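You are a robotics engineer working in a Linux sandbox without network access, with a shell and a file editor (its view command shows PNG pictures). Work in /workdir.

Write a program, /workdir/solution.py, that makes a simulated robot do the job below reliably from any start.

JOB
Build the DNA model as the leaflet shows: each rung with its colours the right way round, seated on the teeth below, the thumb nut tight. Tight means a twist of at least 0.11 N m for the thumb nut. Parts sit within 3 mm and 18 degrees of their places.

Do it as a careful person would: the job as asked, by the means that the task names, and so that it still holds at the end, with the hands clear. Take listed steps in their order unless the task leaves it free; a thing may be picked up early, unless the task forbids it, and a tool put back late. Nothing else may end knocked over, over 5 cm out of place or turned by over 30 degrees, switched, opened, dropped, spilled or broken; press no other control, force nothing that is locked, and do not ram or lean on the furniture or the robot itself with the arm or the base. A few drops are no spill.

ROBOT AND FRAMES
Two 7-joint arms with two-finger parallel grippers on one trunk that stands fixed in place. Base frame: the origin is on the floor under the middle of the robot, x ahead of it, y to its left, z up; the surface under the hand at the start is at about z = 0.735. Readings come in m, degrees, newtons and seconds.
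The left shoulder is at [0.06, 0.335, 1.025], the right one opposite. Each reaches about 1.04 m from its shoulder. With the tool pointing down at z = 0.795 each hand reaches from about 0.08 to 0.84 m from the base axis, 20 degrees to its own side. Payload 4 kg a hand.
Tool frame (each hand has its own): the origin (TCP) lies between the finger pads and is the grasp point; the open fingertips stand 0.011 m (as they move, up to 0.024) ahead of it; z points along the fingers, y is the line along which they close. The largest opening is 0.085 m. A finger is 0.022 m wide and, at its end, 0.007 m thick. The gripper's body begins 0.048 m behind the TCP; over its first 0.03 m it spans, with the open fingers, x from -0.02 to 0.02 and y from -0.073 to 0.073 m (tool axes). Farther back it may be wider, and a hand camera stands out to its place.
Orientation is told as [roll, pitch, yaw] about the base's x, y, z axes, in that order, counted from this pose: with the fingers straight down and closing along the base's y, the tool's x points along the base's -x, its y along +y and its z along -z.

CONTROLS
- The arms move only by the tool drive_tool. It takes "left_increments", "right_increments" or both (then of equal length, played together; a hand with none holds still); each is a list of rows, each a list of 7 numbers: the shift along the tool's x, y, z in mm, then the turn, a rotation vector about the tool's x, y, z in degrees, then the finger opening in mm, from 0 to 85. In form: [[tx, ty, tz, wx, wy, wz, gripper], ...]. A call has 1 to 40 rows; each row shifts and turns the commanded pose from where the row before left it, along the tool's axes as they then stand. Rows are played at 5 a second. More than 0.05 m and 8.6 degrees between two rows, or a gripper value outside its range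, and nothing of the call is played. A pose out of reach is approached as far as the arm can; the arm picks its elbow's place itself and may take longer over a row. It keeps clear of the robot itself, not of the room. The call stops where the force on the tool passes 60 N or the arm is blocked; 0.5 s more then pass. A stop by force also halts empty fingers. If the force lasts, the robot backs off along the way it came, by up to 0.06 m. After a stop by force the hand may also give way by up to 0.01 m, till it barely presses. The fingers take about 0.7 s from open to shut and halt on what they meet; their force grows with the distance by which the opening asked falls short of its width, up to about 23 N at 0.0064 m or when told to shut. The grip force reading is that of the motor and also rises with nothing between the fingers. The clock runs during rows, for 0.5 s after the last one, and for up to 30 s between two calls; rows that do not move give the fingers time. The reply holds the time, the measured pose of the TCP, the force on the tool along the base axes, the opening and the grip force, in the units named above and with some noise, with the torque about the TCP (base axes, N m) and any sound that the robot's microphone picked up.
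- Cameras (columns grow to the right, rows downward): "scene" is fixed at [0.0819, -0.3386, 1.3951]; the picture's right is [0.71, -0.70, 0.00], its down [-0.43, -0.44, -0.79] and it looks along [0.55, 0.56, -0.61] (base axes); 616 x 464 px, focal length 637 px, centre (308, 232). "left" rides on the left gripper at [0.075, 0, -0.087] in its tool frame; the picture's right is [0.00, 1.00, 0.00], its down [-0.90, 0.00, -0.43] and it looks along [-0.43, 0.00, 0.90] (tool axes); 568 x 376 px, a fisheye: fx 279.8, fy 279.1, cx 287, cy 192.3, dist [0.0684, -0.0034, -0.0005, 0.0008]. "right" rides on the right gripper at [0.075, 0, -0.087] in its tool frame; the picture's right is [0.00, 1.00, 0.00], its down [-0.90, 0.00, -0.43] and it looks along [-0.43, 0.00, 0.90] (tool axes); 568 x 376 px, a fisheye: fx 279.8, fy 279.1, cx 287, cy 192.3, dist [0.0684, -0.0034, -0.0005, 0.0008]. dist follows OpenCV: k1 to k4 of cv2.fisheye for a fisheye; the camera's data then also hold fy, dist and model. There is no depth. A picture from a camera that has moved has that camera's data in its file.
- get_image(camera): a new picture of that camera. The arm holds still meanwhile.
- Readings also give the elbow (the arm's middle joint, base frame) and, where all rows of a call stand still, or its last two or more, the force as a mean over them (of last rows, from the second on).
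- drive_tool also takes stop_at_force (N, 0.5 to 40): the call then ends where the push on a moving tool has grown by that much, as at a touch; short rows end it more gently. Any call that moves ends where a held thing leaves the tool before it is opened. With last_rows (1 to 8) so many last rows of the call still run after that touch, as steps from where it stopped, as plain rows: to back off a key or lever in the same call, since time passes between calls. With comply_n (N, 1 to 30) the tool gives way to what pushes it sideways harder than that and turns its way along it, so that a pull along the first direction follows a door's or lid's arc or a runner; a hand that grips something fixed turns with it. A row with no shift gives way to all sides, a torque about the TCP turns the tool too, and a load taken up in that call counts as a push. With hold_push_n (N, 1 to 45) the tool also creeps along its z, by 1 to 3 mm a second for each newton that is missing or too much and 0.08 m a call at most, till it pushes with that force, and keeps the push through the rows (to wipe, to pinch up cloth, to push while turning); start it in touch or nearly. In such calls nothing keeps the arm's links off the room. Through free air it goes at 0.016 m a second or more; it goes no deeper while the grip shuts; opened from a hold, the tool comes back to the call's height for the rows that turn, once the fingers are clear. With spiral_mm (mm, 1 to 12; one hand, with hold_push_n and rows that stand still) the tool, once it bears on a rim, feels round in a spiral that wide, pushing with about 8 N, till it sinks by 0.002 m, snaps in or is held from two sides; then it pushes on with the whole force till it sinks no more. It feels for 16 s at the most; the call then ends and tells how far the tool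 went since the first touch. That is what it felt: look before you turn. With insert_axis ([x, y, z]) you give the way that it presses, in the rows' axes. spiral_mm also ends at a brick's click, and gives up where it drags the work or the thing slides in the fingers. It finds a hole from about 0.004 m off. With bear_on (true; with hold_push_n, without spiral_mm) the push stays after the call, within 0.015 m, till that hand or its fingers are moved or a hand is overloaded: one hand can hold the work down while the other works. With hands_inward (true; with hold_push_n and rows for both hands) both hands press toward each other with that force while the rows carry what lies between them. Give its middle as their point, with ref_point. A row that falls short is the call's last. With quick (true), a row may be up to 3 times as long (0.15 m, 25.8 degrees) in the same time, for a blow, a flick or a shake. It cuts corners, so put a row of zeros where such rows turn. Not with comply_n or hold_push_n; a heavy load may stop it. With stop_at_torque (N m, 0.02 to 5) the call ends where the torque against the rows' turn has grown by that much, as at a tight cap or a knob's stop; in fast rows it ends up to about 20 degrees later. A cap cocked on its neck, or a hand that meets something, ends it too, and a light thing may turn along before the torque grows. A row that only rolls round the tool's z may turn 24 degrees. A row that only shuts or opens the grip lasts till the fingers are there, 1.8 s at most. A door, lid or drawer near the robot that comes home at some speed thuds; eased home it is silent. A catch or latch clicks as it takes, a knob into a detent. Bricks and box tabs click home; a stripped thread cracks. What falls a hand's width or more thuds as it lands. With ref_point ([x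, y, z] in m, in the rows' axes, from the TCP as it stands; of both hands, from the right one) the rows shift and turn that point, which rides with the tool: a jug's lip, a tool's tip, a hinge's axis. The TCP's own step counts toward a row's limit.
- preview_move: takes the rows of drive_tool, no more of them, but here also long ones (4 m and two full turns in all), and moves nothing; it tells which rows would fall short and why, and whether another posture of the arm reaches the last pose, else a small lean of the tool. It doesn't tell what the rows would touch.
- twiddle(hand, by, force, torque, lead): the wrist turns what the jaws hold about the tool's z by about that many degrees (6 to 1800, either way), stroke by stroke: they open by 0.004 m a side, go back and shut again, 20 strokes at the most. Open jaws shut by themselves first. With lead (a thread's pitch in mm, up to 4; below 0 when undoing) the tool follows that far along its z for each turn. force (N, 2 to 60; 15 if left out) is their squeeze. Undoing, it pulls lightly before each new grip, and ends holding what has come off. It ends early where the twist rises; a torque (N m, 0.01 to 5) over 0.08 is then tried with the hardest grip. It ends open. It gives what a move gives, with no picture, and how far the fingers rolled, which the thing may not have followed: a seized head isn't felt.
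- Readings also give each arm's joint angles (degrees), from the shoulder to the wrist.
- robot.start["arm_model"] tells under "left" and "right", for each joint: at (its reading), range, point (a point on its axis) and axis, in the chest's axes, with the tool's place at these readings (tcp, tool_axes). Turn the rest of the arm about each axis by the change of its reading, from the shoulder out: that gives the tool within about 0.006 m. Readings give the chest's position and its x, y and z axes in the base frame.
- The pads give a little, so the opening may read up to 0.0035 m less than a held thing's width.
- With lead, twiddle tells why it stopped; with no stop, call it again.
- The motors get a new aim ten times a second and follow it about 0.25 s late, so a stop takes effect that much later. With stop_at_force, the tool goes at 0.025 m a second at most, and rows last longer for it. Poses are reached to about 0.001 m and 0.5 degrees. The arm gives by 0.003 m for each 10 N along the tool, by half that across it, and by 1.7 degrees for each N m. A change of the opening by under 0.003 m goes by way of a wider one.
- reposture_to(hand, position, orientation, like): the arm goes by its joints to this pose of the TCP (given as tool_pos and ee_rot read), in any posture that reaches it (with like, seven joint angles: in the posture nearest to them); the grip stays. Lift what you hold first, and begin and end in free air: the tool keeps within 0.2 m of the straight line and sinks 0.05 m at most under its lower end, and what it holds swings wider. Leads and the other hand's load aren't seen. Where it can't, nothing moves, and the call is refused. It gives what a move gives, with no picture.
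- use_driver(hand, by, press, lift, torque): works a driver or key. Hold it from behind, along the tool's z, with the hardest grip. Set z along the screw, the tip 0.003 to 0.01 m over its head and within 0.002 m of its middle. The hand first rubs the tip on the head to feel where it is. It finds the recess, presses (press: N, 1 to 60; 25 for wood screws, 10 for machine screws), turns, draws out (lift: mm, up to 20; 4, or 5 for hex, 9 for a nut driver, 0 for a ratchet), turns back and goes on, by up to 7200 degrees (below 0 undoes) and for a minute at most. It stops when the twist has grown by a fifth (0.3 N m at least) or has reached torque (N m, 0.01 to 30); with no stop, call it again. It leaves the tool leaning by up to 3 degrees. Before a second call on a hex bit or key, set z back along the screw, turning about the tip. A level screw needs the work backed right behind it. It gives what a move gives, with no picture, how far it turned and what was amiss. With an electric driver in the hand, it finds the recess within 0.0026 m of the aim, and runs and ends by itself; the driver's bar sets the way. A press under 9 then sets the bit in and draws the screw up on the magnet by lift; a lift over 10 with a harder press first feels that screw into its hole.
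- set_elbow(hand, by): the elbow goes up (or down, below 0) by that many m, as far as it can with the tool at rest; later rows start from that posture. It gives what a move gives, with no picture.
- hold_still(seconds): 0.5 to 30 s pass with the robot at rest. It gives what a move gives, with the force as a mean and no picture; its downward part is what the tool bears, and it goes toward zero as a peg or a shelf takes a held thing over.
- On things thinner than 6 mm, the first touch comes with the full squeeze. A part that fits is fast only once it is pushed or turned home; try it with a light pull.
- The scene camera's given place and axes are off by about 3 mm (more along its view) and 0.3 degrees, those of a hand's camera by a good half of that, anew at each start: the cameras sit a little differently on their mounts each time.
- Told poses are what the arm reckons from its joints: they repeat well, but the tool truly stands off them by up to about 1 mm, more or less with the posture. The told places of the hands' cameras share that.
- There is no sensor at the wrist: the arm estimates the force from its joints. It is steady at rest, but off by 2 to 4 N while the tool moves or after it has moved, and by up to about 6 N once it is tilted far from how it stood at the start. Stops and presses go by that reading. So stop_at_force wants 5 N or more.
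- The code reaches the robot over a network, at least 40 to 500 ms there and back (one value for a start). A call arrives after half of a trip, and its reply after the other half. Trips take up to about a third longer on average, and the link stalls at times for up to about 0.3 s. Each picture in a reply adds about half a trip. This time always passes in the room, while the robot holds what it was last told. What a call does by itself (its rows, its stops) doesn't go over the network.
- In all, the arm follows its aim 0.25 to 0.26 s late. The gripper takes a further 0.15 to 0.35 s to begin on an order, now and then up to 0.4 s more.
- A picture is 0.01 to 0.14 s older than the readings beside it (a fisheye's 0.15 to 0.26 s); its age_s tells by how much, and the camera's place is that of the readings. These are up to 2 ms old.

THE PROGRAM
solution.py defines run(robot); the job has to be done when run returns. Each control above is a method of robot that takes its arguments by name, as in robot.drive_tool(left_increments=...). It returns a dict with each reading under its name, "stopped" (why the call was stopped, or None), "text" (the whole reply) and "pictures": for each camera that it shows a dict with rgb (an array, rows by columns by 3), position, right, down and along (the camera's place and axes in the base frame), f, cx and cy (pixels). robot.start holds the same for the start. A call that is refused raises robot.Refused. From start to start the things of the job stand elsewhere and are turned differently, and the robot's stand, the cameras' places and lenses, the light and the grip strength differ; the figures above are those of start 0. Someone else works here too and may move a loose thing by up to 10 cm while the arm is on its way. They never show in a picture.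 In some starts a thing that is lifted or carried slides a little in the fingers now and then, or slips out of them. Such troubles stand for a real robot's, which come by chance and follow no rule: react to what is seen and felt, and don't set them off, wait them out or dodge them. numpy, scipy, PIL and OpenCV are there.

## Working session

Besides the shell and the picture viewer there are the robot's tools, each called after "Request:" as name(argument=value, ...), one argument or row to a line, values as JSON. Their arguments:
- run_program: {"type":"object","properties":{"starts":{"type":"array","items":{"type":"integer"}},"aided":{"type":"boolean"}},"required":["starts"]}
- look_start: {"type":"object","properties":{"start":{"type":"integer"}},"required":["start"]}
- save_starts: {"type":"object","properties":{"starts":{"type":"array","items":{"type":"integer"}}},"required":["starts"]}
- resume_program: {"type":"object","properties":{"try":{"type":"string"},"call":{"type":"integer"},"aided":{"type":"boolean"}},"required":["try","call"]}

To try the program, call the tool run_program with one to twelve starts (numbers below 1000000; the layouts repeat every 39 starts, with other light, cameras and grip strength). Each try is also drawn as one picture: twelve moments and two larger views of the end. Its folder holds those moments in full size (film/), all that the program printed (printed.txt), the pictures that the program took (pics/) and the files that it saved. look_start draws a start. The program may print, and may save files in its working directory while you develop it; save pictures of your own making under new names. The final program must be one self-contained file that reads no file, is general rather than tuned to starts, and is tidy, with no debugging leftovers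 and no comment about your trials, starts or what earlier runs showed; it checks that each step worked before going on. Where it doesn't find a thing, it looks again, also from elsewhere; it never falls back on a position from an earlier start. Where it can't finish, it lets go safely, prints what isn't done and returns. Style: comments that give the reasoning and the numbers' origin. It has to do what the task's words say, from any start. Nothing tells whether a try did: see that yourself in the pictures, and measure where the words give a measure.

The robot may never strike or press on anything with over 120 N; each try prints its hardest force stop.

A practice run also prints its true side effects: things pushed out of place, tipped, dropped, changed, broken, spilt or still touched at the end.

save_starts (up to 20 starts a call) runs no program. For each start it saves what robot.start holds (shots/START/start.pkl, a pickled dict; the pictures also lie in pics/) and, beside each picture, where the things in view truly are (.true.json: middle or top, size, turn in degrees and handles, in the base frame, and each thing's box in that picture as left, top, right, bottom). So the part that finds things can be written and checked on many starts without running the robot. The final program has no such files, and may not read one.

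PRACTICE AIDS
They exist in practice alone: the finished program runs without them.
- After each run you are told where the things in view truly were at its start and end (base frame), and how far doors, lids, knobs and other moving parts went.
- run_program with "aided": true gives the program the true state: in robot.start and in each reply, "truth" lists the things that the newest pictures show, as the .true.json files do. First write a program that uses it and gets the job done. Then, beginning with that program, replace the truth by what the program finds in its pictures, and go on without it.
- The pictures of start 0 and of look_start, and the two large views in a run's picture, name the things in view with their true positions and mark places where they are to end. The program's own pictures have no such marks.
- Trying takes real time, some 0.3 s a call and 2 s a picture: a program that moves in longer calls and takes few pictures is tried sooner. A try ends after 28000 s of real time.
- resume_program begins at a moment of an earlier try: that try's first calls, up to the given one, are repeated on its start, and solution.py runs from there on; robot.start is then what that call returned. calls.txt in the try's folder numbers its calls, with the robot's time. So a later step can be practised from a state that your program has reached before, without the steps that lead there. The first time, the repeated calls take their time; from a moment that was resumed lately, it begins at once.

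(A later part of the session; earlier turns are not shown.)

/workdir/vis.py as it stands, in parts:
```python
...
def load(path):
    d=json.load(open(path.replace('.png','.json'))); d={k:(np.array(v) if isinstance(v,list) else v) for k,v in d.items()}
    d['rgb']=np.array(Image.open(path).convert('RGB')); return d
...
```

```bash
cd /workdir; for s in 117 40 42 44 8 9 10 50 51 13 15 16; do echo == $s; grep -E "PLAN|FAULT [A-Z] |SETBACK|move stand" runs/020_start$s/log.txt | grep -v "SETBACK FAULT" | sed -E 's/stopped in row [0-9]+ \((left|right) hand\)://; s/; the commanded.*//' | cut -c1-125 | awk '{k=$0; sub(/^ *[0-9.]+ /,"",k); if(k==p){n++}else{if(n)print "     (x" n " more)"; print; n=0}; p=k} END{if(n)print "     (x" n " more)"}'; done
```

```text
== 117
   0.0 PLAN {8: 'B', 9: 'C', 3: 'C', 1: 'D', 11: 'D'}
 189.1 FAULT D 1 [565.0, 216.2, 996.9, 0.1, -0.1, 42.8] [587.4, 178.7, 735.0, 0.0, 0.0, 9.0]
 214.2 SETBACK the rung is not on the rod
 559.1 FAULT C 3 [603.2, 182.3, 975.3, -0.2, 0.0, -67.8] [587.3, 178.6, 735.0, 0.0, 0.0, 9.4]
 583.1 SETBACK the rung is not on the rod
1262.9 SETBACK the part has slid in the fingers
     (x2 more)
1616.0 FAULT B 8 [588.6, 179.5, 959.4, -0.0, 1.0, 104.3] [588.3, 179.9, 734.1, 0.0, 0.0, 10.2]
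1675.3 move stand [587.6, 178.6, 735.0, 0.0, 0.0, 10.2] [ 0.0762 -0.044   0.    ]
1733.4 move stand [664.4, 133.8, 735.0, 0.0, 0.0, 10.5] [0.044  0.0762 0.    ]
1789.7 move stand [709.6, 211.6, 735.0, 0.0, 0.0, 10.8] [-0.044  -0.0762  0.    ]
1848.6 move stand [667.1, 136.0, 735.0, 0.0, 0.0, 12.0] [0.044  0.0762 0.    ]
1906.7 move stand [713.8, 212.7, 735.0, 0.0, 0.0, 12.0] [-0.044  -0.0762  0.    ]
1966.1 move stand [673.2, 136.9, 735.0, 0.0, 0.0, 12.8] [-0.0762  0.044   0.    ]
2023.2 move stand [598.9, 181.3, 735.0, 0.0, 0.0, 12.3] [ 0.0762 -0.044   0.    ]
2081.4 move stand [678.8, 137.0, 735.0, 0.0, 0.0, 12.4] [-0.0762  0.044   0.    ]
2138.6 move stand [605.2, 182.9, 735.0, 0.0, 0.0, 11.9] [ 0.0762 -0.044   0.    ]
2197.1 move stand [682.5, 136.6, 735.0, 0.0, 0.0, 11.9] [-0.0762  0.044   0.    ]
2256.2 move stand [606.6, 179.9, 735.0, 0.0, 0.0, 11.7] [ 0.0762 -0.044   0.    ]
2314.2 move stand [683.1, 136.1, 735.0, 0.0, 0.0, 11.9] [-0.0762  0.044   0.    ]
== 40
   0.0 PLAN {4: 'C', 9: 'B', 1: 'C', 8: 'D', 11: 'B'}
 210.5 FAULT C 1 [656.8, 121.3, 976.3, -0.1, 0.2, -150.2] [649.5, 140.8, 735.0, 0.0, 0.0, 175.4]
 244.3 SETBACK the rung is not on the rod
 728.4 SETBACK the left arm was stopped:  the held thing left the tool
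 811.3 FAULT C 4 [624.0, 121.0, 975.9, -0.0, -0.2, 134.7] [649.6, 140.7, 735.0, 0.0, 0.0, 177.4]
 843.5 SETBACK the rung is not on the rod
1676.0 FAULT D 8 [573.5, 211.0, 1000.1, 0.0, 0.3, -88.3] [649.9, 141.0, 735.0, 0.0, 0.0, 176.9]
1967.5 FAULT B 9 [649.0, 142.6, 959.0, -0.2, -0.3, 126.4] [649.5, 141.9, 733.9, 0.0, 0.0, 177.3]
2344.7 SETBACK the left arm was stopped:  the held thing left the tool
2427.4 FAULT B 11 [649.7, 141.4, 957.7, 0.0, 2.2, -0.1] [650.4, 141.5, 733.6, 0.0, 0.0, 177.9]
== 42
   0.0 PLAN {0: 'C', 2: 'C', 3: 'D', 10: 'A', 11: 'C'}
  80.5 FAULT C 0 [623.8, 91.4, 976.1, -0.0, -0.2, 174.7] [627.2, 106.0, 735.0, 0.0, 0.0, 174.7]
 107.0 SETBACK the rung is not on the rod
 365.9 FAULT C 2 [585.2, 121.7, 977.1, -0.4, 0.3, 64.4] [627.2, 105.4, 735.0, 0.0, 0.0, 175.8]
 394.9 SETBACK the rung is not on the rod
 474.4 SETBACK the left arm was stopped:  the held thing left the tool
 763.8 FAULT D 3 [604.0, 142.7, 998.6, 0.1, -0.4, 98.0] [626.8, 105.7, 735.0, 0.0, 0.0, 175.0]
 787.6 SETBACK the rung is not on the rod
 958.4 SETBACK the right arm was stopped:  the held thing left the tool
1008.1 SETBACK the fingers closed on nothing
1427.6 SETBACK the right arm was stopped:  the held thing left the tool
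1860.6 SETBACK the left arm was stopped:  the held thing left the tool
     (x1 more)
2206.7 SETBACK the right arm was stopped:  the held thing left the tool
2413.9 FAULT A 10 [629.8, 106.8, 939.1, -0.1, 0.1, 159.8] [628.6, 107.2, 734.2, 0.0, 0.0, 176.9]
2568.5 SETBACK the left arm was stopped:  the held thing left the tool
2637.3 FAULT C 11 [626.4, 114.7, 975.8, -0.6, -0.2, 0.1] [627.0, 104.9, 735.0, 0.0, 0.0, 176.0]
2705.1 SETBACK the nut is not on the rod
2766.7 SETBACK no hand can get at the next part
     (x7 more)
== 44
   0.0 PLAN {6: 'D', 3: 'C', 2: 'M', 8: 'C', 11: 'D'}
 271.2 SETBACK the part has slid in the fingers
 377.6 FAULT M 2 [640.7, 90.9, 884.6, -0.1, 0.1, -49.4] [640.4, 91.1, 733.5, 0.0, 0.0, 62.6]
 519.4 FAULT C 3 [642.3, 94.4, 977.2, -0.3, 0.0, -14.8] [640.0, 90.8, 735.0, 0.0, 0.0, 62.2]
 545.8 SETBACK the rung is not on the rod
 936.4 SETBACK the left arm was stopped:  the held thing left the tool
 989.0 SETBACK the right arm was stopped:  the held thing left the tool
1051.1 FAULT D 6 [583.9, 26.4, 1001.0, 0.1, -0.1, -91.7] [640.3, 90.7, 735.0, 0.0, 0.0, 62.4]
1528.1 FAULT C 8 [626.8, 97.0, 976.2, 0.2, 0.3, 157.9] [640.7, 91.1, 735.0, 0.0, 0.0, 63.3]
1554.6 SETBACK the rung is not on the rod
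2041.8 SETBACK the right arm was stopped:  the held thing left the tool
2115.0 FAULT D 11 [605.8, 134.6, 997.1, 0.0, 0.1, 0.3] [641.0, 91.5, 735.0, 0.0, 0.0, 64.2]
2175.0 SETBACK the nut is not on the rod
2215.9 SETBACK no hand can get at the next part
     (x4 more)
2395.1 SETBACK a part is no longer where it was
2428.1 SETBACK no hand can get at the next part
     (x2 more)
== 8
   0.0 PLAN {0: 'C', 2: 'D', 9: 'A', 5: 'C', 11: 'B'}
 101.9 FAULT C 0 [687.0, 167.0, 977.2, 0.2, -0.2, -9.8] [677.2, 138.2, 735.0, 0.0, 0.0, -9.9]
 134.0 SETBACK the rung is not on the rod
 554.0 FAULT D 2 [643.3, 103.3, 999.4, -0.1, 0.2, -121.4] [677.1, 138.3, 735.0, 0.0, 0.0, -10.2]
 593.0 SETBACK the rung is not on the rod
1090.3 FAULT C 5 [686.8, 157.0, 976.3, 0.1, 0.3, 160.6] [677.3, 138.8, 735.0, 0.0, 0.0, -10.6]
1120.7 SETBACK the rung is not on the rod
1648.2 SETBACK the right arm was stopped:  the held thing left the tool
1714.7 SETBACK the fingers closed on nothing
2258.9 FAULT A 9 [679.4, 136.6, 937.8, 0.1, 0.7, -59.6] [679.4, 137.5, 733.8, 0.0, 0.0, -8.0]
2334.2 move stand [677.3, 138.9, 735.0, 0.0, 0.0, -7.9] [-0.088  0.     0.   ]
2404.4 SETBACK no hand can get at the next part
     (x10 more)
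== 9
   0.0 PLAN {4: 'C', 1: 'A', 0: 'C', 8: 'D', 11: 'D'}
  90.2 FAULT C 0 [614.7, 152.6, 976.9, 0.3, 0.1, -104.2] [625.0, 148.4, 735.0, 0.0, 0.0, -104.1]
 121.7 SETBACK the rung is not on the rod
 329.0 FAULT A 1 [625.9, 147.4, 939.1, 0.2, -0.1, -73.3] [625.4, 148.0, 733.9, 0.0, 0.0, -103.6]
 742.8 FAULT C 4 [620.8, 155.9, 976.5, -0.0, -0.1, -147.0] [624.8, 148.7, 735.0, 0.0, 0.0, -104.1]
 772.6 SETBACK the rung is not on the rod
1425.5 FAULT D 8 [579.3, 196.4, 999.5, 0.1, -0.2, -8.9] [625.0, 148.9, 735.0, 0.0, 0.0, -103.3]
1552.2 SETBACK the right arm was stopped:  the held thing left the tool
2062.6 FAULT D 11 [556.9, 219.5, 998.9, -0.2, -0.1, 0.3] [624.9, 148.5, 735.0, 0.0, 0.0, -104.0]
2138.5 SETBACK the left arm was stopped:  the held thing left the tool
2449.3 SETBACK the robot refused twiddle: the controller broke the call off; the robot may have moved
2824.9 SETBACK the nut does not run down tight
     (x6 more)
== 10
   0.0 PLAN {7: 'B', 8: 'C', 10: 'D', 4: 'C', 11: 'B'}
 529.9 SETBACK the left arm was stopped:  the force on the tool changed by as much as was asked
 599.2 FAULT C 4 [522.5, 189.4, 976.3, -0.2, 0.1, 118.2] [541.6, 195.8, 735.0, 0.0, 0.0, 160.7]
 623.4 SETBACK the rung is not on the rod
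 975.7 FAULT B 7 [543.8, 195.2, 958.1, 0.1, -0.0, -139.0] [543.3, 195.4, 733.9, 0.0, 0.0, 161.2]
1070.0 FAULT C 8 [509.0, 209.2, 976.0, 0.2, -0.1, -104.7] [541.5, 195.5, 735.0, 0.0, 0.0, 160.8]
1109.6 SETBACK the rung is not on the rod
1544.0 FAULT D 10 [493.6, 273.3, 1000.7, 0.0, 0.0, 146.4] [541.8, 195.7, 735.0, 0.0, 0.0, 163.5]
1916.7 FAULT B 11 [545.6, 195.9, 957.8, 0.1, 0.6, 0.2] [545.3, 195.3, 734.5, 0.0, 0.0, 162.8]
== 50
   0.0 PLAN {1: 'D', 3: 'C', 8: 'C', 9: 'A', 11: 'C'}
 208.9 FAULT D 1 [372.9, 226.4, 1001.6, 0.3, 0.1, 158.5] [388.8, 145.7, 735.0, 0.0, 0.0, 124.1]
 500.6 FAULT C 3 [368.6, 170.6, 976.9, 0.0, 0.0, 48.6] [388.8, 145.6, 735.0, 0.0, 0.0, 125.2]
 528.6 SETBACK the rung is not on the rod
1445.7 FAULT C 8 [368.3, 178.2, 976.3, -0.1, 0.0, -140.5] [388.6, 145.7, 735.0, 0.0, 0.0, 125.2]
1474.8 SETBACK the rung is not on the rod
1659.4 SETBACK the fingers closed on nothing
1896.3 SETBACK the left arm was stopped:  the held thing left the tool
2176.8 FAULT A 9 [391.6, 144.6, 939.2, 0.3, 0.2, 76.9] [391.3, 145.4, 734.5, 0.0, 0.0, 128.2]
2492.8 SETBACK the right arm was stopped:  the held thing left the tool
2579.8 FAULT C 11 [382.2, 133.3, 974.8, 0.2, -0.1, 0.3] [389.3, 145.4, 735.0, 0.0, 0.0, 129.6]
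2673.5 SETBACK the nut is not on the rod
2756.1 SETBACK a part is no longer where it was
2826.3 SETBACK no hand can get at the next part
     (x2 more)
3000.0 SETBACK the right arm cannot reach [ 0.18 -0.46  0.83]
3089.4 SETBACK no hand can get at the next part
     (x2 more)
3296.6 SETBACK a part is no longer where it was
== 51
   0.0 PLAN {3: 'C', 10: 'C', 7: 'D', 8: 'A', 11: 'D'}
 449.5 FAULT C 3 [432.4, 130.3, 977.0, -0.1, -0.4, -104.0] [426.2, 133.1, 735.0, 0.0, 0.0, -27.0]
 479.1 SETBACK the rung is not on the rod
 561.4 SETBACK the part has slid in the fingers
1099.9 SETBACK the right arm was stopped:  the held thing left the tool
1714.0 FAULT D 7 [415.0, 44.6, 1001.2, 0.0, 0.3, 32.5] [426.1, 133.5, 735.0, 0.0, 0.0, -27.9]
2132.0 FAULT A 8 [424.7, 133.1, 938.3, 0.1, -0.0, 67.7] [425.1, 133.9, 734.9, 0.0, 0.0, -26.8]
2494.0 FAULT C 10 [447.9, 150.3, 976.2, -0.0, -0.3, -45.3] [426.1, 133.2, 735.0, 0.0, 0.0, -28.1]
2528.9 SETBACK the rung is not on the rod
2872.4 FAULT D 11 [410.0, 31.9, 1000.1, -0.2, 0.1, -0.3] [426.2, 133.5, 735.0, 0.0, 0.0, -27.1]
3309.0 SETBACK the nut does not run down tight
== 13
   0.0 PLAN {4: 'C', 5: 'C', 0: 'D', 1: 'B', 11: 'C'}
 100.4 FAULT D 0 [496.5, 6.1, 1000.8, -0.1, 0.1, -116.9] [520.0, 78.1, 735.0, 0.0, 0.0, -116.5]
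 296.7 FAULT B 1 [521.4, 78.8, 959.3, 0.1, 0.1, -81.8] [521.6, 78.6, 734.9, 0.0, 0.0, -116.6]
 716.1 FAULT C 4 [519.6, 78.5, 977.2, 0.0, 0.3, -159.4] [519.9, 78.1, 735.0, 0.0, 0.0, -116.4]
 781.0 SETBACK the left arm fell short
 870.8 SETBACK the left arm cannot reach [0.53 0.44 0.83]
 934.1 SETBACK the fingers closed on nothing
1036.2 FAULT C 5 [507.8, 88.5, 976.4, 0.2, -0.1, 56.0] [519.9, 77.8, 735.0, 0.0, 0.0, -116.0]
1076.7 SETBACK the rung is not on the rod
1088.8 SETBACK the left arm cannot reach [0.4  0.22 1.03]
     (x7 more)
== 15
   0.0 PLAN {9: 'C', 5: 'D', 7: 'M', 0: 'C', 11: 'D'}
  81.3 FAULT C 0 [513.7, 138.4, 975.8, -0.2, 0.0, -113.2] [501.1, 146.6, 735.0, 0.0, 0.0, -112.8]
 108.6 SETBACK the rung is not on the rod
 194.2 SETBACK the part has slid in the fingers
 752.7 FAULT D 5 [482.0, 190.1, 997.9, -0.1, 0.1, 59.1] [500.7, 146.4, 735.0, 0.0, 0.0, -112.4]
 776.9 SETBACK the rung is not on the rod
1029.4 FAULT M 7 [502.3, 146.3, 937.2, 0.2, -0.1, -53.7] [501.9, 146.5, 734.5, 0.0, 0.0, -113.0]
1288.1 FAULT C 9 [503.6, 119.0, 975.8, 0.2, -0.0, -164.1] [500.6, 146.6, 735.0, 0.0, 0.0, -113.0]
1313.8 SETBACK the rung is not on the rod
1568.0 SETBACK the hands cannot meet
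1661.3 SETBACK the left arm was stopped:  the held thing left the tool
1904.1 FAULT D 11 [464.7, 223.9, 1000.6, 0.1, -0.1, 0.1] [500.6, 146.6, 735.0, 0.0, 0.0, -112.3]
== 16
   0.0 PLAN {2: 'M', 4: 'C', 10: 'C', 5: 'D', 11: 'D'}
 314.3 FAULT M 2 [506.8, 205.2, 850.2, -0.1, -0.9, -38.5] [506.0, 206.3, 734.8, 0.0, 0.0, 72.8]
 570.2 FAULT C 4 [483.9, 216.4, 976.9, 0.0, 0.3, 28.1] [505.0, 205.6, 735.0, 0.0, 0.0, 71.1]
 596.0 SETBACK the rung is not on the rod
 762.7 FAULT D 5 [470.7, 269.0, 999.6, -0.3, -0.2, -114.4] [505.0, 205.9, 735.0, 0.0, 0.0, 73.8]
1370.9 move stand [505.3, 205.7, 735.0, 0.0, 0.0, 72.7] [ 0.0762 -0.044   0.    ]
1700.4 FAULT C 10 [603.8, 144.9, 977.4, -0.4, -0.1, 56.1] [582.7, 162.0, 735.0, 0.0, 0.0, 73.3]
1726.7 SETBACK the rung is not on the rod
2082.0 FAULT D 11 [528.4, 230.1, 999.3, 0.2, -0.2, -0.0] [582.7, 162.1, 735.0, 0.0, 0.0, 73.6]
2461.4 SETBACK the nut does not run down tight
     (x8 more)
```

```bash
cd /workdir && for s in 9 16 51 10 15 40; do echo == $s; grep -E "^ *[0-9.]+ (nut|twiddle|hold base|SETBACK the (nut|robot))" runs/020_start$s/log.txt | sed -E "s/\[\('helix.*\('thumb/(thumb/; s/the twist at the wrist//" | cut -c1-210 | head -22; done
```

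```text
== 9
2271.4 hold base [563.6, 126.3, 778.7, 180.0, 45.0, -160.0] [0.1 0.2 0.3] [-4.7 -2.2  6.1]
2282.8 nut 250 [626.6, 148.2, 942.0, -0.0, 0.0, 0.0] 0.77 gap -0.3 (thumb', [0.627, 0.148, 0.942], -134.0)]
2353.2 twiddle None 920.0 [625.3, 148.3, 962.8, -179.6, 0.2, 159.7] [-4.3, -1.4, 6.8]
2363.2 nut 252 [626.0, 147.8, 942.8, 0.0, -0.0, 0.0] 0.86 gap 0.9 (thumb', [0.626, 0.148, 0.942], 25.0)]
2432.9 twiddle None 890.0 [625.0, 147.8, 962.4, -180.0, 0.1, -170.2] [-4.0, -0.8, 6.0]
2442.5 nut 254 [626.3, 147.7, 942.8, -0.0, -0.0, 0.0] 0.93 gap 1.4 (thumb', [0.626, 0.148, 0.942], -154.0)]
2449.3 SETBACK the robot refused twiddle: the controller broke the call off; the robot may have moved
2578.5 hold base [564.4, 125.8, 778.7, 180.0, 45.0, -160.0] [0.6 0.4 0.4] [-1.9 -1.4  4.2]
2589.2 nut 262 [626.1, 147.1, 941.5, 0.0, -0.0, 0.0] 0.85 gap -1.4 (thumb', [0.627, 0.147, 0.942], 100.0)]
2658.7 twiddle None 920.0 [626.5, 146.9, 962.3, 180.0, 0.4, 160.0] [-2.9, -0.8, 6.5]
2668.6 nut 264 [626.0, 147.7, 942.6, -0.0, 0.0, 0.0] 0.93 gap -0.0 (thumb', [0.626, 0.147, 0.942], -97.0)]
2737.3 twiddle None 890.0 [626.2, 147.7, 962.4, -179.9, 0.5, -170.0] [-2.2, 1.1, 5.5]
2746.9 nut 266 [626.4, 147.4, 942.4, 0.0, 0.0, -0.0] 0.89 gap 0.4 (thumb', [0.627, 0.147, 0.942], 94.0)]
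2815.0 twiddle None 890.0 [625.4, 148.2, 961.3, 179.7, 0.3, -170.4] [-2.5, -0.1, 6.3]
2824.9 nut 268 [626.1, 148.2, 942.7, -0.0, -0.0, 0.0] 0.91 gap 1.1 (thumb', [0.626, 0.148, 0.942], -74.0)]
2824.9 SETBACK the nut does not run down tight
2891.5 hold base [564.5, 125.5, 778.7, 180.0, 45.0, -160.0] [0.3 0.5 0.2] [-4.4 -1.6  5.9]
2902.2 nut 276 [626.1, 148.3, 942.2, -0.0, -0.0, 0.0] 0.85 gap -0.2 (thumb', [0.626, 0.148, 0.942], -74.0)]
2971.8 twiddle None 920.0 [625.6, 148.2, 963.2, 179.9, 0.7, 159.8] [-3.2, -1.1, 5.6]
2981.8 nut 278 [626.3, 148.2, 943.1, -0.0, 0.0, 0.0] 0.93 gap 1.2 (thumb', [0.626, 0.148, 0.942], 86.0)]
3050.2 twiddle None 890.0 [625.2, 148.1, 963.8, -179.3, -0.3, -169.8] [-3.9, -0.3, 6.2]
3060.2 nut 280 [626.3, 148.3, 942.6, 0.0, 0.0, -0.0] 0.93 gap 1.1 (thumb', [0.626, 0.148, 0.942], -85.0)]
== 16
2215.1 hold base [526.6, 129.1, 778.7, 180.0, 45.0, -150.0] [-0.2  0.4  0.8] [-1.3 -2.9  8.1]
2225.6 nut 255 [584.5, 161.2, 942.8, -0.0, -0.0, 0.0] 0.86 gap -0.2 (thumb', [0.584, 0.161, 0.942], -118.0)]
2295.7 twiddle None 930.0 [583.9, 162.1, 962.1, -179.5, 0.5, 150.4] [-0.7, -3.6, 7.9]
2304.6 nut 257 [584.5, 161.5, 943.3, 0.0, 0.0, -0.0] 0.88 gap 0.4 (thumb', [0.584, 0.162, 0.942], 33.0)]
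2374.2 twiddle None 920.0 [584.1, 161.8, 964.5, -179.7, 0.6, 159.6] [0.3, -3.7, 6.1]
2383.5 nut 259 [585.0, 161.8, 943.5, 0.0, -0.0, -0.0] 0.76 gap 0.9 (thumb', [0.584, 0.162, 0.942], -167.0)]
2452.5 twiddle None 920.0 [583.9, 161.6, 964.3, 179.8, 0.1, 159.2] [0.3, -3.1, 6.4]
2461.4 nut 261 [584.7, 161.5, 944.1, 0.0, 0.0, 0.0] 0.84 gap 1.5 (thumb', [0.584, 0.162, 0.942], -5.0)]
2461.4 SETBACK the nut does not run down tight
2524.6 hold base [527.1, 129.5, 778.7, 180.0, 45.0, -150.0] [0.  0.4 0.8] [ 0.1 -0.8  6.5]
2534.4 nut 269 [584.5, 161.6, 943.4, -0.0, -0.0, -0.0] 0.86 gap 0.5 (thumb', [0.584, 0.162, 0.942], -5.0)]
2602.5 twiddle None 930.0 [584.3, 161.9, 963.4, -179.6, 0.3, 150.0] [0.6, -1.6, 5.9]
2611.6 nut 271 [584.8, 161.6, 943.8, 0.0, 0.0, 0.0] 0.82 gap 1.1 (thumb', [0.584, 0.162, 0.942], 144.0)]
2680.1 twiddle None 920.0 [584.8, 161.4, 963.4, -179.9, -0.1, 159.8] [0.0, -2.4, 7.0]
2689.1 nut 273 [585.8, 161.2, 944.2, 0.0, 0.0, -0.0] 0.8 gap 1.7 (thumb', [0.585, 0.162, 0.942], -59.0)]
2758.5 twiddle None 920.0 [584.3, 161.1, 964.7, -179.9, 0.1, 159.5] [0.0, -1.0, 6.4]
2767.9 nut 275 [585.7, 161.2, 944.1, 0.0, 0.0, -0.0] 0.8 gap 1.6 (thumb', [0.585, 0.161, 0.942], 102.0)]
2767.9 SETBACK the nut does not run down tight
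2831.8 hold base [521.9, 139.8, 778.7, 180.0, 45.0, -160.0] [0.2 0.2 0.9] [-2.4 -5.5  7.9]
2841.7 nut 283 [585.2, 161.6, 943.3, 0.0, -0.0, 0.0] 0.88 gap 0.2 (thumb', [0.585, 0.161, 0.942], 102.0)]
2910.4 twiddle None 930.0 [583.7, 162.3, 962.5, 179.9, 0.2, 149.9] [-0.5, -6.4, 6.9]
2920.1 nut 285 [584.8, 161.9, 943.7, 0.0, 0.0, 0.0] 0.84 gap 1.0 (thumb', [0.584, 0.162, 0.942], -107.0)]
== 51
3099.3 hold base [446.6, 75.9, 779.9, 180.0, 36.0, -70.0] [ 0.5 -0.3  0.6] [-3.9 -2.8 12.9]
3110.8 nut 309 [425.5, 133.5, 950.1, 0.0, 0.0, 0.0] 0.89 gap 7.5 (thumb', [0.426, 0.134, 0.95], 172.0)]
3180.5 twiddle None 940.0 [425.3, 133.6, 969.9, 179.2, 0.2, 109.5] [-3.7, -1.4, 13.1]
3191.7 nut 311 [424.9, 133.4, 946.9, 0.0, -0.0, 0.0] 0.87 gap 4.4 (thumb', [0.426, 0.134, 0.947], -49.0)]
3260.9 twiddle None 870.0 [424.6, 133.3, 964.5, 179.1, -0.2, -179.8] [-3.8, -1.2, 12.0]
3270.7 nut 313 [425.0, 133.2, 943.9, -0.0, -0.0, 0.0] 0.88 gap 1.3 (thumb', [0.426, 0.134, 0.944], 163.0)]
3299.9 twiddle the grip shut on nothing 140.0 [417.5, 137.9, 963.0, -179.4, -0.1, 10.3] [-1.0, 0.1, -1.7]
3309.0 nut 315 [426.5, 135.2, 943.9, 0.0, 0.0, 0.0] 0.88 gap 1.3 (thumb', [0.427, 0.136, 0.944], 56.0)]
3309.0 SETBACK the nut does not run down tight
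3389.2 hold base [448.6, 77.8, 779.9, 180.0, 36.0, -70.0] [-0.2  0.2  0.7] [-2.9 -2.4 10.1]
3401.6 nut 323 [427.2, 135.3, 944.0, -0.0, 0.0, -0.0] 0.94 gap 0.9 (thumb', [0.427, 0.136, 0.944], 56.0)]
3437.4 twiddle  rose to the torque asked for 284.0 [426.8, 135.8, 963.5, 179.8, -0.4, -80.1] [-2.3, -2.8, 10.9]
3446.0 nut 325 [427.0, 135.2, 943.4, 0.0, -0.0, -0.0] 0.92 gap 0.6 (thumb', [0.427, 0.136, 0.943], 123.0)]
== 10
1970.7 hold base [564.3, 134.1, 778.7, 180.0, 45.0, -70.0] [ 0.8 -0.2 -0.3] [-3.6 -3.3  6.8]
1980.9 nut 234 [545.2, 195.0, 949.5, 0.0, -0.0, 0.0] 0.91 gap 6.6 (thumb', [0.545, 0.196, 0.95], 155.0)]
2048.6 twiddle None 940.0 [544.0, 195.5, 966.3, 179.7, -0.1, 139.8] [-3.1, -2.1, 6.1]
2058.0 nut 236 [545.9, 195.3, 947.4, -0.0, 0.0, 0.0] 0.9 gap 4.5 (thumb', [0.545, 0.196, 0.947], -64.0)]
2128.8 twiddle None 940.0 [544.5, 195.6, 965.4, -179.2, -0.1, 140.2] [-1.7, -2.4, 6.6]
2138.0 nut 238 [545.8, 195.0, 943.8, 0.0, -0.0, -0.0] 0.91 gap 0.8 (thumb', [0.545, 0.196, 0.944], 76.0)]
2173.4 twiddle  rose to the torque asked for 260.0 [546.6, 196.7, 964.1, 179.7, 0.1, -47.7] [-3.7, -1.9, 6.7]
2180.4 nut 240 [548.9, 196.1, 942.5, -0.0, -0.0, -0.0] 0.93 gap -0.1 (thumb', [0.548, 0.197, 0.943], 150.0)]
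== 15
2111.0 hold base [442.1, 125.5, 779.9, 180.0, 36.0, -160.0] [-0.1  0.3  0.5] [-0.7 -4.8  9.7]
2121.6 nut 255 [501.7, 145.5, 948.5, -0.0, -0.0, -0.0] 0.78 gap 5.2 (thumb', [0.502, 0.146, 0.95], -105.0)]
2191.1 twiddle None 950.0 [501.9, 145.0, 965.6, 179.8, -0.5, 129.6] [0.4, -3.6, 10.0]
2201.3 nut 257 [503.1, 144.7, 947.4, -0.0, -0.0, -0.0] 0.88 gap 3.9 (thumb', [0.502, 0.146, 0.947], 24.0)]
2268.1 twiddle None 770.0 [506.6, 137.1, 955.2, 179.7, 0.2, -170.6] [3.2, -1.3, 8.6]
2276.6 nut 259 [506.6, 137.6, 942.9, -0.0, -0.0, 0.0] 0.72 gap -0.9 (thumb', [0.506, 0.138, 0.944], -34.0)]
2314.7 twiddle  rose to the torque asked for 372.0 [506.0, 137.0, 962.5, 179.5, 0.2, -172.9] [1.8, -1.1, 9.4]
2323.2 nut 261 [507.7, 136.9, 943.4, 0.0, 0.0, 0.0] 0.84 gap -0.2 (thumb', [0.506, 0.138, 0.943], -88.0)]
== 40
2493.0 hold base [649.8, 76.0, 778.7, 180.0, 45.0, -90.0] [ 0.8 -0.2  0.7] [-2.5 -0.1  8.2]
2504.7 nut 259 [650.4, 141.6, 949.3, 0.0, 0.0, -0.0] 0.93 gap 6.4 (thumb', [0.65, 0.141, 0.95], -116.0)]
2576.3 twiddle None 920.0 [650.1, 140.9, 965.6, 179.8, 0.0, 159.8] [-2.5, -0.2, 7.9]
2587.5 nut 261 [650.5, 141.7, 946.5, 0.1, 0.0, 0.0] 0.95 gap 4.0 (thumb', [0.65, 0.141, 0.947], 46.0)]
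2657.3 twiddle None 890.0 [649.9, 141.1, 962.5, 179.5, 0.2, -169.8] [-1.6, -0.8, 6.8]
2667.8 nut 263 [650.5, 141.7, 943.1, 0.0, 0.0, -0.0] 0.96 gap 0.7 (thumb', [0.65, 0.141, 0.944], -125.0)]
2718.0 twiddle  rose to the torque asked for 399.0 [649.5, 141.4, 961.4, -179.6, 0.3, -12.6] [-1.1, 0.7, 7.0]
2726.6 nut 265 [650.8, 141.5, 942.2, 0.0, 0.0, -0.0] 0.93 gap -0.2 (thumb', [0.65, 0.141, 0.943], -177.0)]
```

```bash
cd /workdir && sed -n '/ 716.1 FAULT/,$p' runs/020_start13/log.txt | cut -c1-260 | head -80
```

```text
 716.1 FAULT C 4 [519.6, 78.5, 977.2, 0.0, 0.3, -159.4] [519.9, 78.1, 735.0, 0.0, 0.0, -116.4]
 719.4 SETBACK FAULT the part slipped
 725.7 park left [-104.8   37.3 -100.2  104.3   36.5   84.3   53.1]
 725.7 === step 4 round 2 cpu 70
 734.8 top 0.42 24
 746.9 top 0.84 24
 746.9 rod 78 [521.2, 78.6, 734.1, 0.2, -0.0, -117.7] 0.76 [520.3  79.2 947.6] 0.96
 746.9 check 78 [0.6, 0.4, 0.3, 0.0, 0.1, 176.9] TRUE blue and  d=[-1.0, -0.4, -1.0] yaw 18.0 tilt 0
 763.4 closed 0.0217 30.2 [ 2.   2.7 -1.7]
 777.0 seated [0.7 0.3 1.3] [7.  6.4 2.3]
 781.0 short [548.7, 82.6, 907.2, 180.0, 36.2, 12.8] [553.7, 85.8, 912.7, 180.0, 36.0, 12.8] [-0.7  1.7  0.1] [  20.9   66.4   16.1   30.5  148.6 -116.6  151.4]
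 781.0 SETBACK the left arm fell short
 790.3 park left [ 27.8   8.1  79.9 106.9 171.8 -71.9  -9.8]
 790.3 repostured [ 27.8   8.1  79.9 106.9 171.8 -71.9  -9.8] [299.7, 549.4, 1031.3, 179.8, 0.0, -115.6] None
 790.3 === step 4 round 3 cpu 74
 802.4 top 0.05 24
 820.4 top 0.75 1
 820.4 rod 82 [521.4, 78.3, 733.9, 0.2, 0.0, -116.1] 0.76 [520.5  78.7 947.4] 1.0
 820.4 check 82 [0.3, 0.6, 0.5, 0.0, -0.1, 2.6] TRUE blue and  d=[-0.6, -0.9, -1.0] yaw -157.0 tilt 0
 820.4 === step 5 round 0 cpu 76
 849.0 park left [ 22.9  39.7 111.5 107.1 143.2 -90.  -62.8]
 849.0 repostured [ 22.9  39.7 111.5 107.1 143.2 -90.  -62.8] [300.2, 549.4, 1029.8, 180.0, -0.4, -22.8] None
 861.0 survey 88 [519.8, 78.0, 735.0, 0.0, 0.0, -116.2] yrrryryn
 861.0 way left direct 0.27 [546.5, 407.8, 752.0, 0.0, -0.1, 119.2] [11.1, -1.6, 18.9, 180.0, 36.0, -8.0]
 870.8 park right [ -93.6   42.3 -114.7  112.    37.6   89.    97.5]
 870.8 no route [[534.0, 440.1, 1015.0, -180.0, 35.9, 111.2], [534.0, 440.1, 828.3, -180.0, 35.9, 111.2], [542.5, 418.2, 795.9, -180.0, 35.9, 111.2], [542.5, 418.2, 770.9, -180.0, 35.9, 111.2]] [ 22.9  39.7 111.5 107.1 143.2 -90.  -62.8]
 870.8 SETBACK the left arm cannot reach [0.53 0.44 0.83]
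 870.8 === step 5 round 1 cpu 82
 894.2 park left [ 21.7  41.6 112.9 107.1 141.9 -91.7 -58.6]
 894.2 repostured [ 21.7  41.6 112.9 107.1 141.9 -91.7 -58.6] [300.1, 550.7, 1030.2, -179.9, -0.4, -24.8] None
 905.5 survey 94 [519.6, 77.9, 735.0, 0.0, 0.0, -116.5] ryrryyrn
 905.5 way right direct 0.3 [771.3, -89.3, 744.9, 0.0, -0.4, 59.1] [-11.1, 1.6, 18.9, 180.0, 36.0, 172.0]
 927.1 examine 96 red [771.6, -91.2, 744.5, 0.0, 0.3, 58.6] 0 0.67 [ 0.3 -1.9 -0.4] TRUE green and d=[-1.4, -1.2, -0.5] yaw 59.0 tilt 0
 927.1 grip True [-11.1, 1.6, 18.9, 180.0, 36.0, 172.0]
 934.1 closed 0.0 24.2 [ 1.   0.6 -0.2]
 934.1 SETBACK the fingers closed on nothing
 941.7 park right [-28.7  -3.5  -1.7 113.2  -0.3  70.3 -92.8]
 941.7 repostured [-102.7   30.4 -107.8  111.7   28.9   79.8 -133.3] [299.8, -450.3, 1029.1, 179.8, 0.3, -120.1] None
 941.7 === step 5 round 2 cpu 87
 969.3 park left [ 20.8  42.6 113.3 106.7 141.5 -92.8 -56.7]
 969.3 repostured [ 20.8  42.6 113.3 106.7 141.5 -92.8 -56.7] [299.9, 551.4, 1030.6, 179.8, -0.1, -25.8] None
 987.5 survey 102 [519.9, 77.8, 735.0, 0.0, 0.0, -116.0] yrrryrn
 987.5 way right direct 0.57 [825.6, -27.2, 745.4, -0.0, 0.1, 59.3] [-11.1, 1.6, 18.9, 180.0, 36.0, 172.0]
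1009.5 examine 104 red [826.1, -28.2, 744.7, -0.0, 0.2, 59.2] 0 0.71 [ 0.5 -1.  -0.7] TRUE green and d=[-0.9, -1.2, -0.3] yaw 59.0 tilt 0
1009.5 grip True [-11.1, 1.6, 18.9, 180.0, 36.0, 172.0]
1016.9 closed 0.0217 30.0 [ 0.7 -1.   0.1]
1020.1 carry low
1036.2 FAULT C 5 [507.8, 88.5, 976.4, 0.2, -0.1, 56.0] [519.9, 77.8, 735.0, 0.0, 0.0, -116.0]
1040.4 SETBACK FAULT the part slipped
1047.1 park right [ -84.4   53.4 -122.4  112.5   43.5   99.5   85.4]
1047.1 === step 5 round 3 cpu 93
1058.4 top 0.04 24
1076.7 top 0.19 24
1076.7 SETBACK the rung is not on the rod
1088.8 park left [  19.    47.4  117.6  107.4  138.6  -96.8 -154.7]
1088.8 repostured [  19.    47.4  117.6  107.4  138.6  -96.8 -154.7] [299.3, 549.5, 1029.9, 179.9, -0.4, 77.2] None
1088.8 === step 5 round 4 cpu 97
1088.8 no route [[400.0, 220.0, 1030.0, 180.0, 0.0, 180.0]] [  19.    47.4  117.6  107.4  138.6  -96.8 -154.7]
1088.8 SETBACK the left arm cannot reach [0.4  0.22 1.03]
1088.8 === step 5 round 5 cpu 97
1088.8 no route [[400.0, 220.0, 1030.0, 180.0, 0.0, 180.0]] [  19.    47.4  117.6  107.4  138.6  -96.8 -154.7]
1088.8 SETBACK the left arm cannot reach [0.4  0.22 1.03]
1088.8 === step 5 round 6 cpu 97
1088.8 no route [[400.0, 220.0, 1030.0, 180.0, 0.0, 180.0]] [  19.    47.4  117.6  107.4  138.6  -96.8 -154.7]
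1088.8 SETBACK the left arm cannot reach [0.4  0.22 1.03]
1088.8 === step 5 round 7 cpu 97
1088.8 no route [[400.0, 220.0, 1030.0, 180.0, 0.0, 180.0]] [  19.    47.4  117.6  107.4  138.6  -96.8 -154.7]
1088.8 SETBACK the left arm cannot reach [0.4  0.22 1.03]
1088.8 === step 5 round 8 cpu 97
1088.8 no route [[400.0, 220.0, 1030.0, 180.0, 0.0, 180.0]] [  19.    47.4  117.6  107.4  138.6  -96.8 -154.7]
1088.8 SETBACK the left arm cannot reach [0.4  0.22 1.03]
1088.8 === step 5 round 9 cpu 97
1088.8 no route [[400.0, 220.0, 1030.0, 180.0, 0.0, 180.0]] [  19.    47.4  117.6  107.4  138.6  -96.8 -154.7]
1088.8 SETBACK the left arm cannot reach [0.4  0.22 1.03]
1088.8 === step 5 round 10 cpu 97
1088.8 no route [[400.0, 220.0, 1030.0, 180.0, 0.0, 180.0]] [  19.    47.4  117.6  107.4  138.6  -96.8 -154.7]
1088.8 SETBACK the left arm cannot reach [0.4  0.22 1.03]
1088.8 === step 5 round 11 cpu 97
1088.8 no route [[400.0, 220.0, 1030.0, 180.0, 0.0, 180.0]] [  19.    47.4  117.6  107.4  138.6  -96.8 -154.7]
1088.8 SETBACK the left arm cannot reach [0.4  0.22 1.03]
```

```bash
cd /workdir && python st1.py 020 | cut -c1-150; python - <<'E'
import pickle
def views(r):
    M=[]
    with open(r+'/views.pkl','rb') as f:
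        while True:
            try: M.append(pickle.load(f))
            except EOFError: return M
for s in (9,16,40,42,44,50,51,15):
    last=None
    print('==',s)
    for m in views('runs/020_start%d'%s):
        for t in m['truth'] or []:
            if 'nut' in t['name']:
                k=(tuple(round(c,2) for c in t['centre']),t.get('tilt'))
                if k!=last and m['t']<3200: print('   ',m['n'],round(m['t']),t['centre'],t.get('tilt'),end=';')
                last=k
    print()
E
grep -n twiddle runs/020_start15/calls.txt runs/020_start51/calls.txt | cut -c1-300
```

```text
020_start10 602.0 after 13s [0. 0. 0.] [((0.358, 0.216, 0.745), 0, 418)]
020_start10 978.4 after 21s [0. 0. 0.] [((0.545, 0.197, 0.881), 0, 580)]
020_start10 1073.0 after 15s [0. 0. 0.] [((0.365, 0.403, 0.745), 180, 544)]
020_start10 1546.7 after 17s [0. 0. 0.] [((0.527, 0.314, 0.748), 173, 613)]
020_start10 1919.4 after 20s [0. 0. 0.] [((0.545, 0.196, 0.95), 0, 579)]
020_start117 192.0 after 15s [0. 0. 0.] [((0.575, 0.209, 0.765), 0, 612)]
020_start117 562.0 after 15s [0. 0. 0.] [((0.71, 0.132, 0.746), 90, 722)]
020_start117 1618.8 after 22s [0. 0. 0.] [((0.589, 0.179, 0.896), 0, 616)]
020_start13 103.7 after 21s [0. 0. 0.] [((0.502, -0.002, 0.754), 16, 502)]
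020_start13 299.9 after 20s [0. 0. 0.] [((0.521, 0.079, 0.792), 0, 527)]
020_start13 719.4 after 15s [0. 0. 0.] [((0.521, 0.079, 0.837), 0, 527)]
020_start15 84.0 after 13s [0. 0. 0.] [((0.704, 0.024, 0.748), 69, 704)]
020_start15 755.8 after 19s [0. 0. 0.] [((0.539, 0.256, 0.748), 7, 597)]
020_start15 1032.5 after 28s [0. 0. 0.] [((0.503, 0.146, 0.881), 0, 524)]
020_start15 1291.0 after 15s [0. 0. 0.] [((0.471, -0.03, 0.748), 94, 472)]
020_start15 1658.1 after 20s [0.385 0.043 1.088] [((0.374, -0.038, 0.745), 0, 82)]
020_start15 1906.8 after 15s [0. 0. 0.] [((0.451, 0.229, 0.742), 0, 506)]
020_start16 318.5 after 40s [0. 0. 0.] [((0.506, 0.206, 0.807), 0, 546)]
020_start16 573.7 after 15s [0. 0. 0.] [((0.501, 0.285, 0.745), 180, 576)]
020_start16 765.4 after 17s [0. 0. 0.] [((0.401, 0.333, 0.746), 90, 521), ((0.497, 0.289, 0.745), 180, 575)]
020_start16 1703.3 after 19s [0. 0. 0.] [((0.677, 0.023, 0.753), 180, 677)]
020_start16 2084.8 after 14s [0. 0. 0.] [((0.54, 0.266, 0.742), 180, 602)]
020_start40 213.9 after 17s [0. 0. 0.] [((0.718, 0.069, 0.745), 0, 721)]
020_start40 728.4 after 3s [0.428 0.149 0.788] [((0.417, 0.145, 0.745), 0, 12)]
020_start40 814.6 after 19s [0. 0. 0.] [((0.413, 0.133, 0.745), 180, 434)]
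020_start40 1679.3 after 20s [0. 0. 0.] [((0.565, 0.237, 0.748), 15, 613)]
020_start40 1970.9 after 25s [0. 0. 0.] [((0.65, 0.142, 0.911), 0, 665)]
020_start40 2344.7 after 8s [0.385 0.39  0.971] [((0.385, 0.393, 0.742), 0, 3)]
020_start40 2430.7 after 24s [0. 0. 0.] [((0.65, 0.141, 0.95), 0, 665)]
020_start42 83.3 after 17s [0. 0. 0.] [((0.63, -0.01, 0.748), 69, 630)]
020_start42 368.7 after 14s [0. 0. 0.] [((0.423, 0.29, 0.746), 90, 513)]
020_start42 474.4 after 9s [0.482 0.356 1.029] [((0.522, 0.389, 0.746), 90, 52)]
020_start42 766.5 after 12s [0. 0. 0.] [((0.417, 0.296, 0.746), 90, 511), ((0.399, 0.242, 0.746), 90, 467)]
020_start42 958.4 after 6s [ 0.479 -0.135  0.854] [((0.47, -0.072, 0.745), 0, 63)]
020_start42 1427.6 after 6s [ 0.476 -0.12   0.854] [((0.465, -0.073, 0.745), 0, 49)]
020_start42 1860.6 after 12s [ 0.436 -0.01   1.004] [((0.489, -0.047, 0.746), 90, 65)]
020_start42 2045.7 after 12s [0.483 0.355 0.854] [((0.485, 0.379, 0.745), 0, 24)]
020_start42 2206.7 after 5s [ 0.576 -0.078  1.017] [((0.637, -0.074, 0.753), 180, 61)]
020_start42 2416.9 after 23s [0. 0. 0.] [((0.629, 0.106, 0.926), 0, 638)]
020_start42 2568.5 after 8s [0.481 0.329 1.029] [((0.48, 0.176, 0.742), 0, 153)]
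020_start42 2640.1 after 12s [0. 0. 0.] [((0.577, 1.142, 0.015), 90, 1279)]
020_start44 380.5 after 29s [0. 0. 0.] [((0.641, 0.092, 0.807), 0, 648)]
020_start44 522.1 after 17s [0. 0. 0.] [((0.682, 0.262, 0.753), 0, 731)]
020_start44 936.4 after 7s [0.433 0.34  0.855] [((0.452, 0.264, 0.745), 0, 79)]
020_start44 989.0 after 6s [ 0.433 -0.142  0.856] [((0.423, 0.022, 0.745), 0, 164)]
020_start44 1054.0 after 18s [0. 0. 0.] [((0.515, 0.098, 0.746), 90, 524)]
020_start44 1530.8 after 17s [0. 0. 0.] [((0.54, 0.203, 0.75), 156, 577)]
020_start44 2041.8 after 8s [0.412 0.032 0.855] [((0.427, -0.114, 0.742), 180, 147)]
020_start44 2117.7 after 16s [0. 0. 0.] [((0.458, -0.193, 0.007), 180, 497)]
020_start50 212.1 after 16s [0. 0. 0.] [((0.35, 0.235, 0.745), 180, 422)]
020_start50 504.0 after 16s [0. 0. 0.] [((0.429, 0.373, 0.745), 180, 568)]
020_start50 1449.8 after 23s [0. 0. 0.] [((0.322, 0.394, 0.746), 90, 509)]
020_start50 1895.1 after 32s [ 0.419 -0.055  1.05 ] [((0.273, -0.068, 0.745), 180, 147)]
020_start50 1896.3 after 33s [0.42  0.07  1.049] [((0.273, -0.068, 0.745), 180, 202)]
020_start50 2180.0 after 26s [0. 0. 0.] [((0.39, 0.145, 0.911), 0, 416)]
020_start50 2492.8 after 8s [ 0.385 -0.104  0.855] [((0.399, -0.104, 0.742), 0, 14)]
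020_start50 2583.8 after 17s [0. 0. 0.] [((0.252, 0.151, 0.007), 0, 294)]
020_start51 452.8 after 16s [0. 0. 0.] [((0.557, 0.112, 0.746), 90, 568)]
020_start51 568.0 after 23s [0.386 0.382 1.031] [((0.428, 0.357, 0.748), 17, 49)]
020_start51 1099.9 after 6s [ 0.387 -0.115  0.855] [((0.417, -0.081, 0.746), 90, 45)]
020_start51 1717.5 after 20s [0. 0. 0.] [((0.409, -0.018, 0.745), 0, 409)]
020_start51 2135.3 after 27s [0. 0. 0.] [((0.426, 0.134, 0.896), 0, 447)]
020_start51 2497.2 after 18s [0. 0. 0.] [((0.622, 0.168, 0.746), 90, 644)]
020_start51 2875.6 after 16s [0. 0. 0.] [((0.409, 0.032, 0.742), 0, 410)]
020_start8 106.0 after 20s [0. 0. 0.] [((0.687, 0.159, 0.765), 0, 705)]
020_start8 557.2 after 16s [0. 0. 0.] [((0.62, 0.043, 0.748), 109, 621)]
020_start8 1093.6 after 19s [0. 0. 0.] [((0.796, 0.303, 0.745), 0, 852), ((0.762, 0.342, 0.746), 90, 835)]
020_start8 1648.2 after 20s [0.413 0.133 0.833] [((0.395, 0.207, 0.745), 0, 76)]
020_start8 2263.0 after 27s [0. 0. 0.] [((0.679, 0.138, 0.911), 0, 693)]
020_start9 93.5 after 14s [0. 0. 0.] [((0.452, 0.221, 0.746), 90, 503)]
020_start9 332.5 after 29s [0. 0. 0.] [((0.626, 0.148, 0.792), 0, 643)]
020_start9 745.8 after 15s [0. 0. 0.] [((0.635, 0.345, 0.753), 0, 723)]
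020_start9 1428.8 after 18s [0. 0. 0.] [((0.488, 0.268, 0.753), 180, 557)]
020_start9 1552.2 after 27s [ 0.381 -0.044  0.856] [((0.381, -0.104, 0.745), 0, 60)]
020_start9 2065.9 after 14s [0. 0. 0.] [((0.557, 0.227, 0.742), 0, 601)]
020_start9 2138.5 after 8s [0.384 0.399 1.03 ] [((0.433, 0.363, 0.742), 180, 61)]
== 9
    1 22 [0.707, -0.179, 0.742] 0;    217 2002 [0.373, 0.15, 0.742] 0;    225 2078 [0.557, 0.227, 0.742] 0;    233 2152 [0.433, 0.363, 0.742] 180;    241 2208 [0.624, 0.109, 0.976] 179;    242 2210 [0.624, 0.189, 0.977] 179;    243 2233 [0.627, 0.148, 0.942] 180;
== 16
    1 25 [0.697, -0.146, 0.746] 18;    230 2023 [0.374, 0.15, 0.742] 0;    238 2096 [0.54, 0.266, 0.742] 180;    246 2156 [0.58, 0.123, 0.975] 179;    247 2158 [0.581, 0.202, 0.973] 179;    248 2178 [0.584, 0.161, 0.943] 180;
== 40
    1 25 [0.647, -0.123, 0.75] 0;    234 2280 [0.375, 0.15, 0.742] 0;    242 2357 [0.385, 0.393, 0.742] 0;    250 2420 [0.65, 0.101, 0.974] 2;    251 2422 [0.651, 0.181, 0.974] 1;    252 2446 [0.65, 0.141, 0.95] 0;    262 2666 [0.65, 0.141, 0.944] 0;
== 42
    1 19 [0.763, -0.207, 0.758] 0;    296 2512 [0.475, -0.001, 0.742] 0;    304 2580 [0.48, 0.176, 0.742] 0;    312 2653 [0.577, 1.142, 0.015] 90;
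== 44
    1 20 [0.71, -0.202, 0.758] 0;    248 2052 [0.427, -0.114, 0.742] 180;    256 2130 [0.458, -0.193, 0.007] 180;
== 50
    1 22 [0.66, -0.152, 0.758] 0;    248 2504 [0.399, -0.104, 0.742] 0;    256 2597 [0.252, 0.151, 0.007] 0;
== 51
    1 28 [0.656, -0.178, 0.758] 0;    284 2886 [0.409, 0.032, 0.742] 0;    292 2966 [0.376, 0.5, 0.742] 0;    300 3028 [0.407, 0.099, 0.976] 0;    301 3030 [0.447, 0.168, 0.975] 0;    302 3052 [0.426, 0.134, 0.95] 0;
== 15
    1 21 [0.688, -0.163, 0.758] 0;    222 1840 [0.375, -0.15, 0.742] 0;    230 1918 [0.451, 0.229, 0.742] 0;    238 1993 [0.374, -0.151, 0.742] 0;    246 2056 [0.501, 0.106, 0.975] 2;    247 2057 [0.501, 0.188, 0.975] 2;    248 2076 [0.502, 0.146, 0.95] 0;    258 2275 [0.506, 0.138, 0.944] 0;
runs/020_start15/calls.txt:1217:1217 2191.1 s twiddle
runs/020_start15/calls.txt:1229:1229 2268.1 s twiddle
runs/020_start15/calls.txt:1241:1241 2314.7 s twiddle
runs/020_start51/calls.txt:1492:1492 3180.5 s twiddle
runs/020_start51/calls.txt:1504:1504 3260.9 s twiddle
runs/020_start51/calls.txt:1516:1516 3299.9 s twiddle
runs/020_start51/calls.txt:1562:1562 3437.4 s twiddle
```

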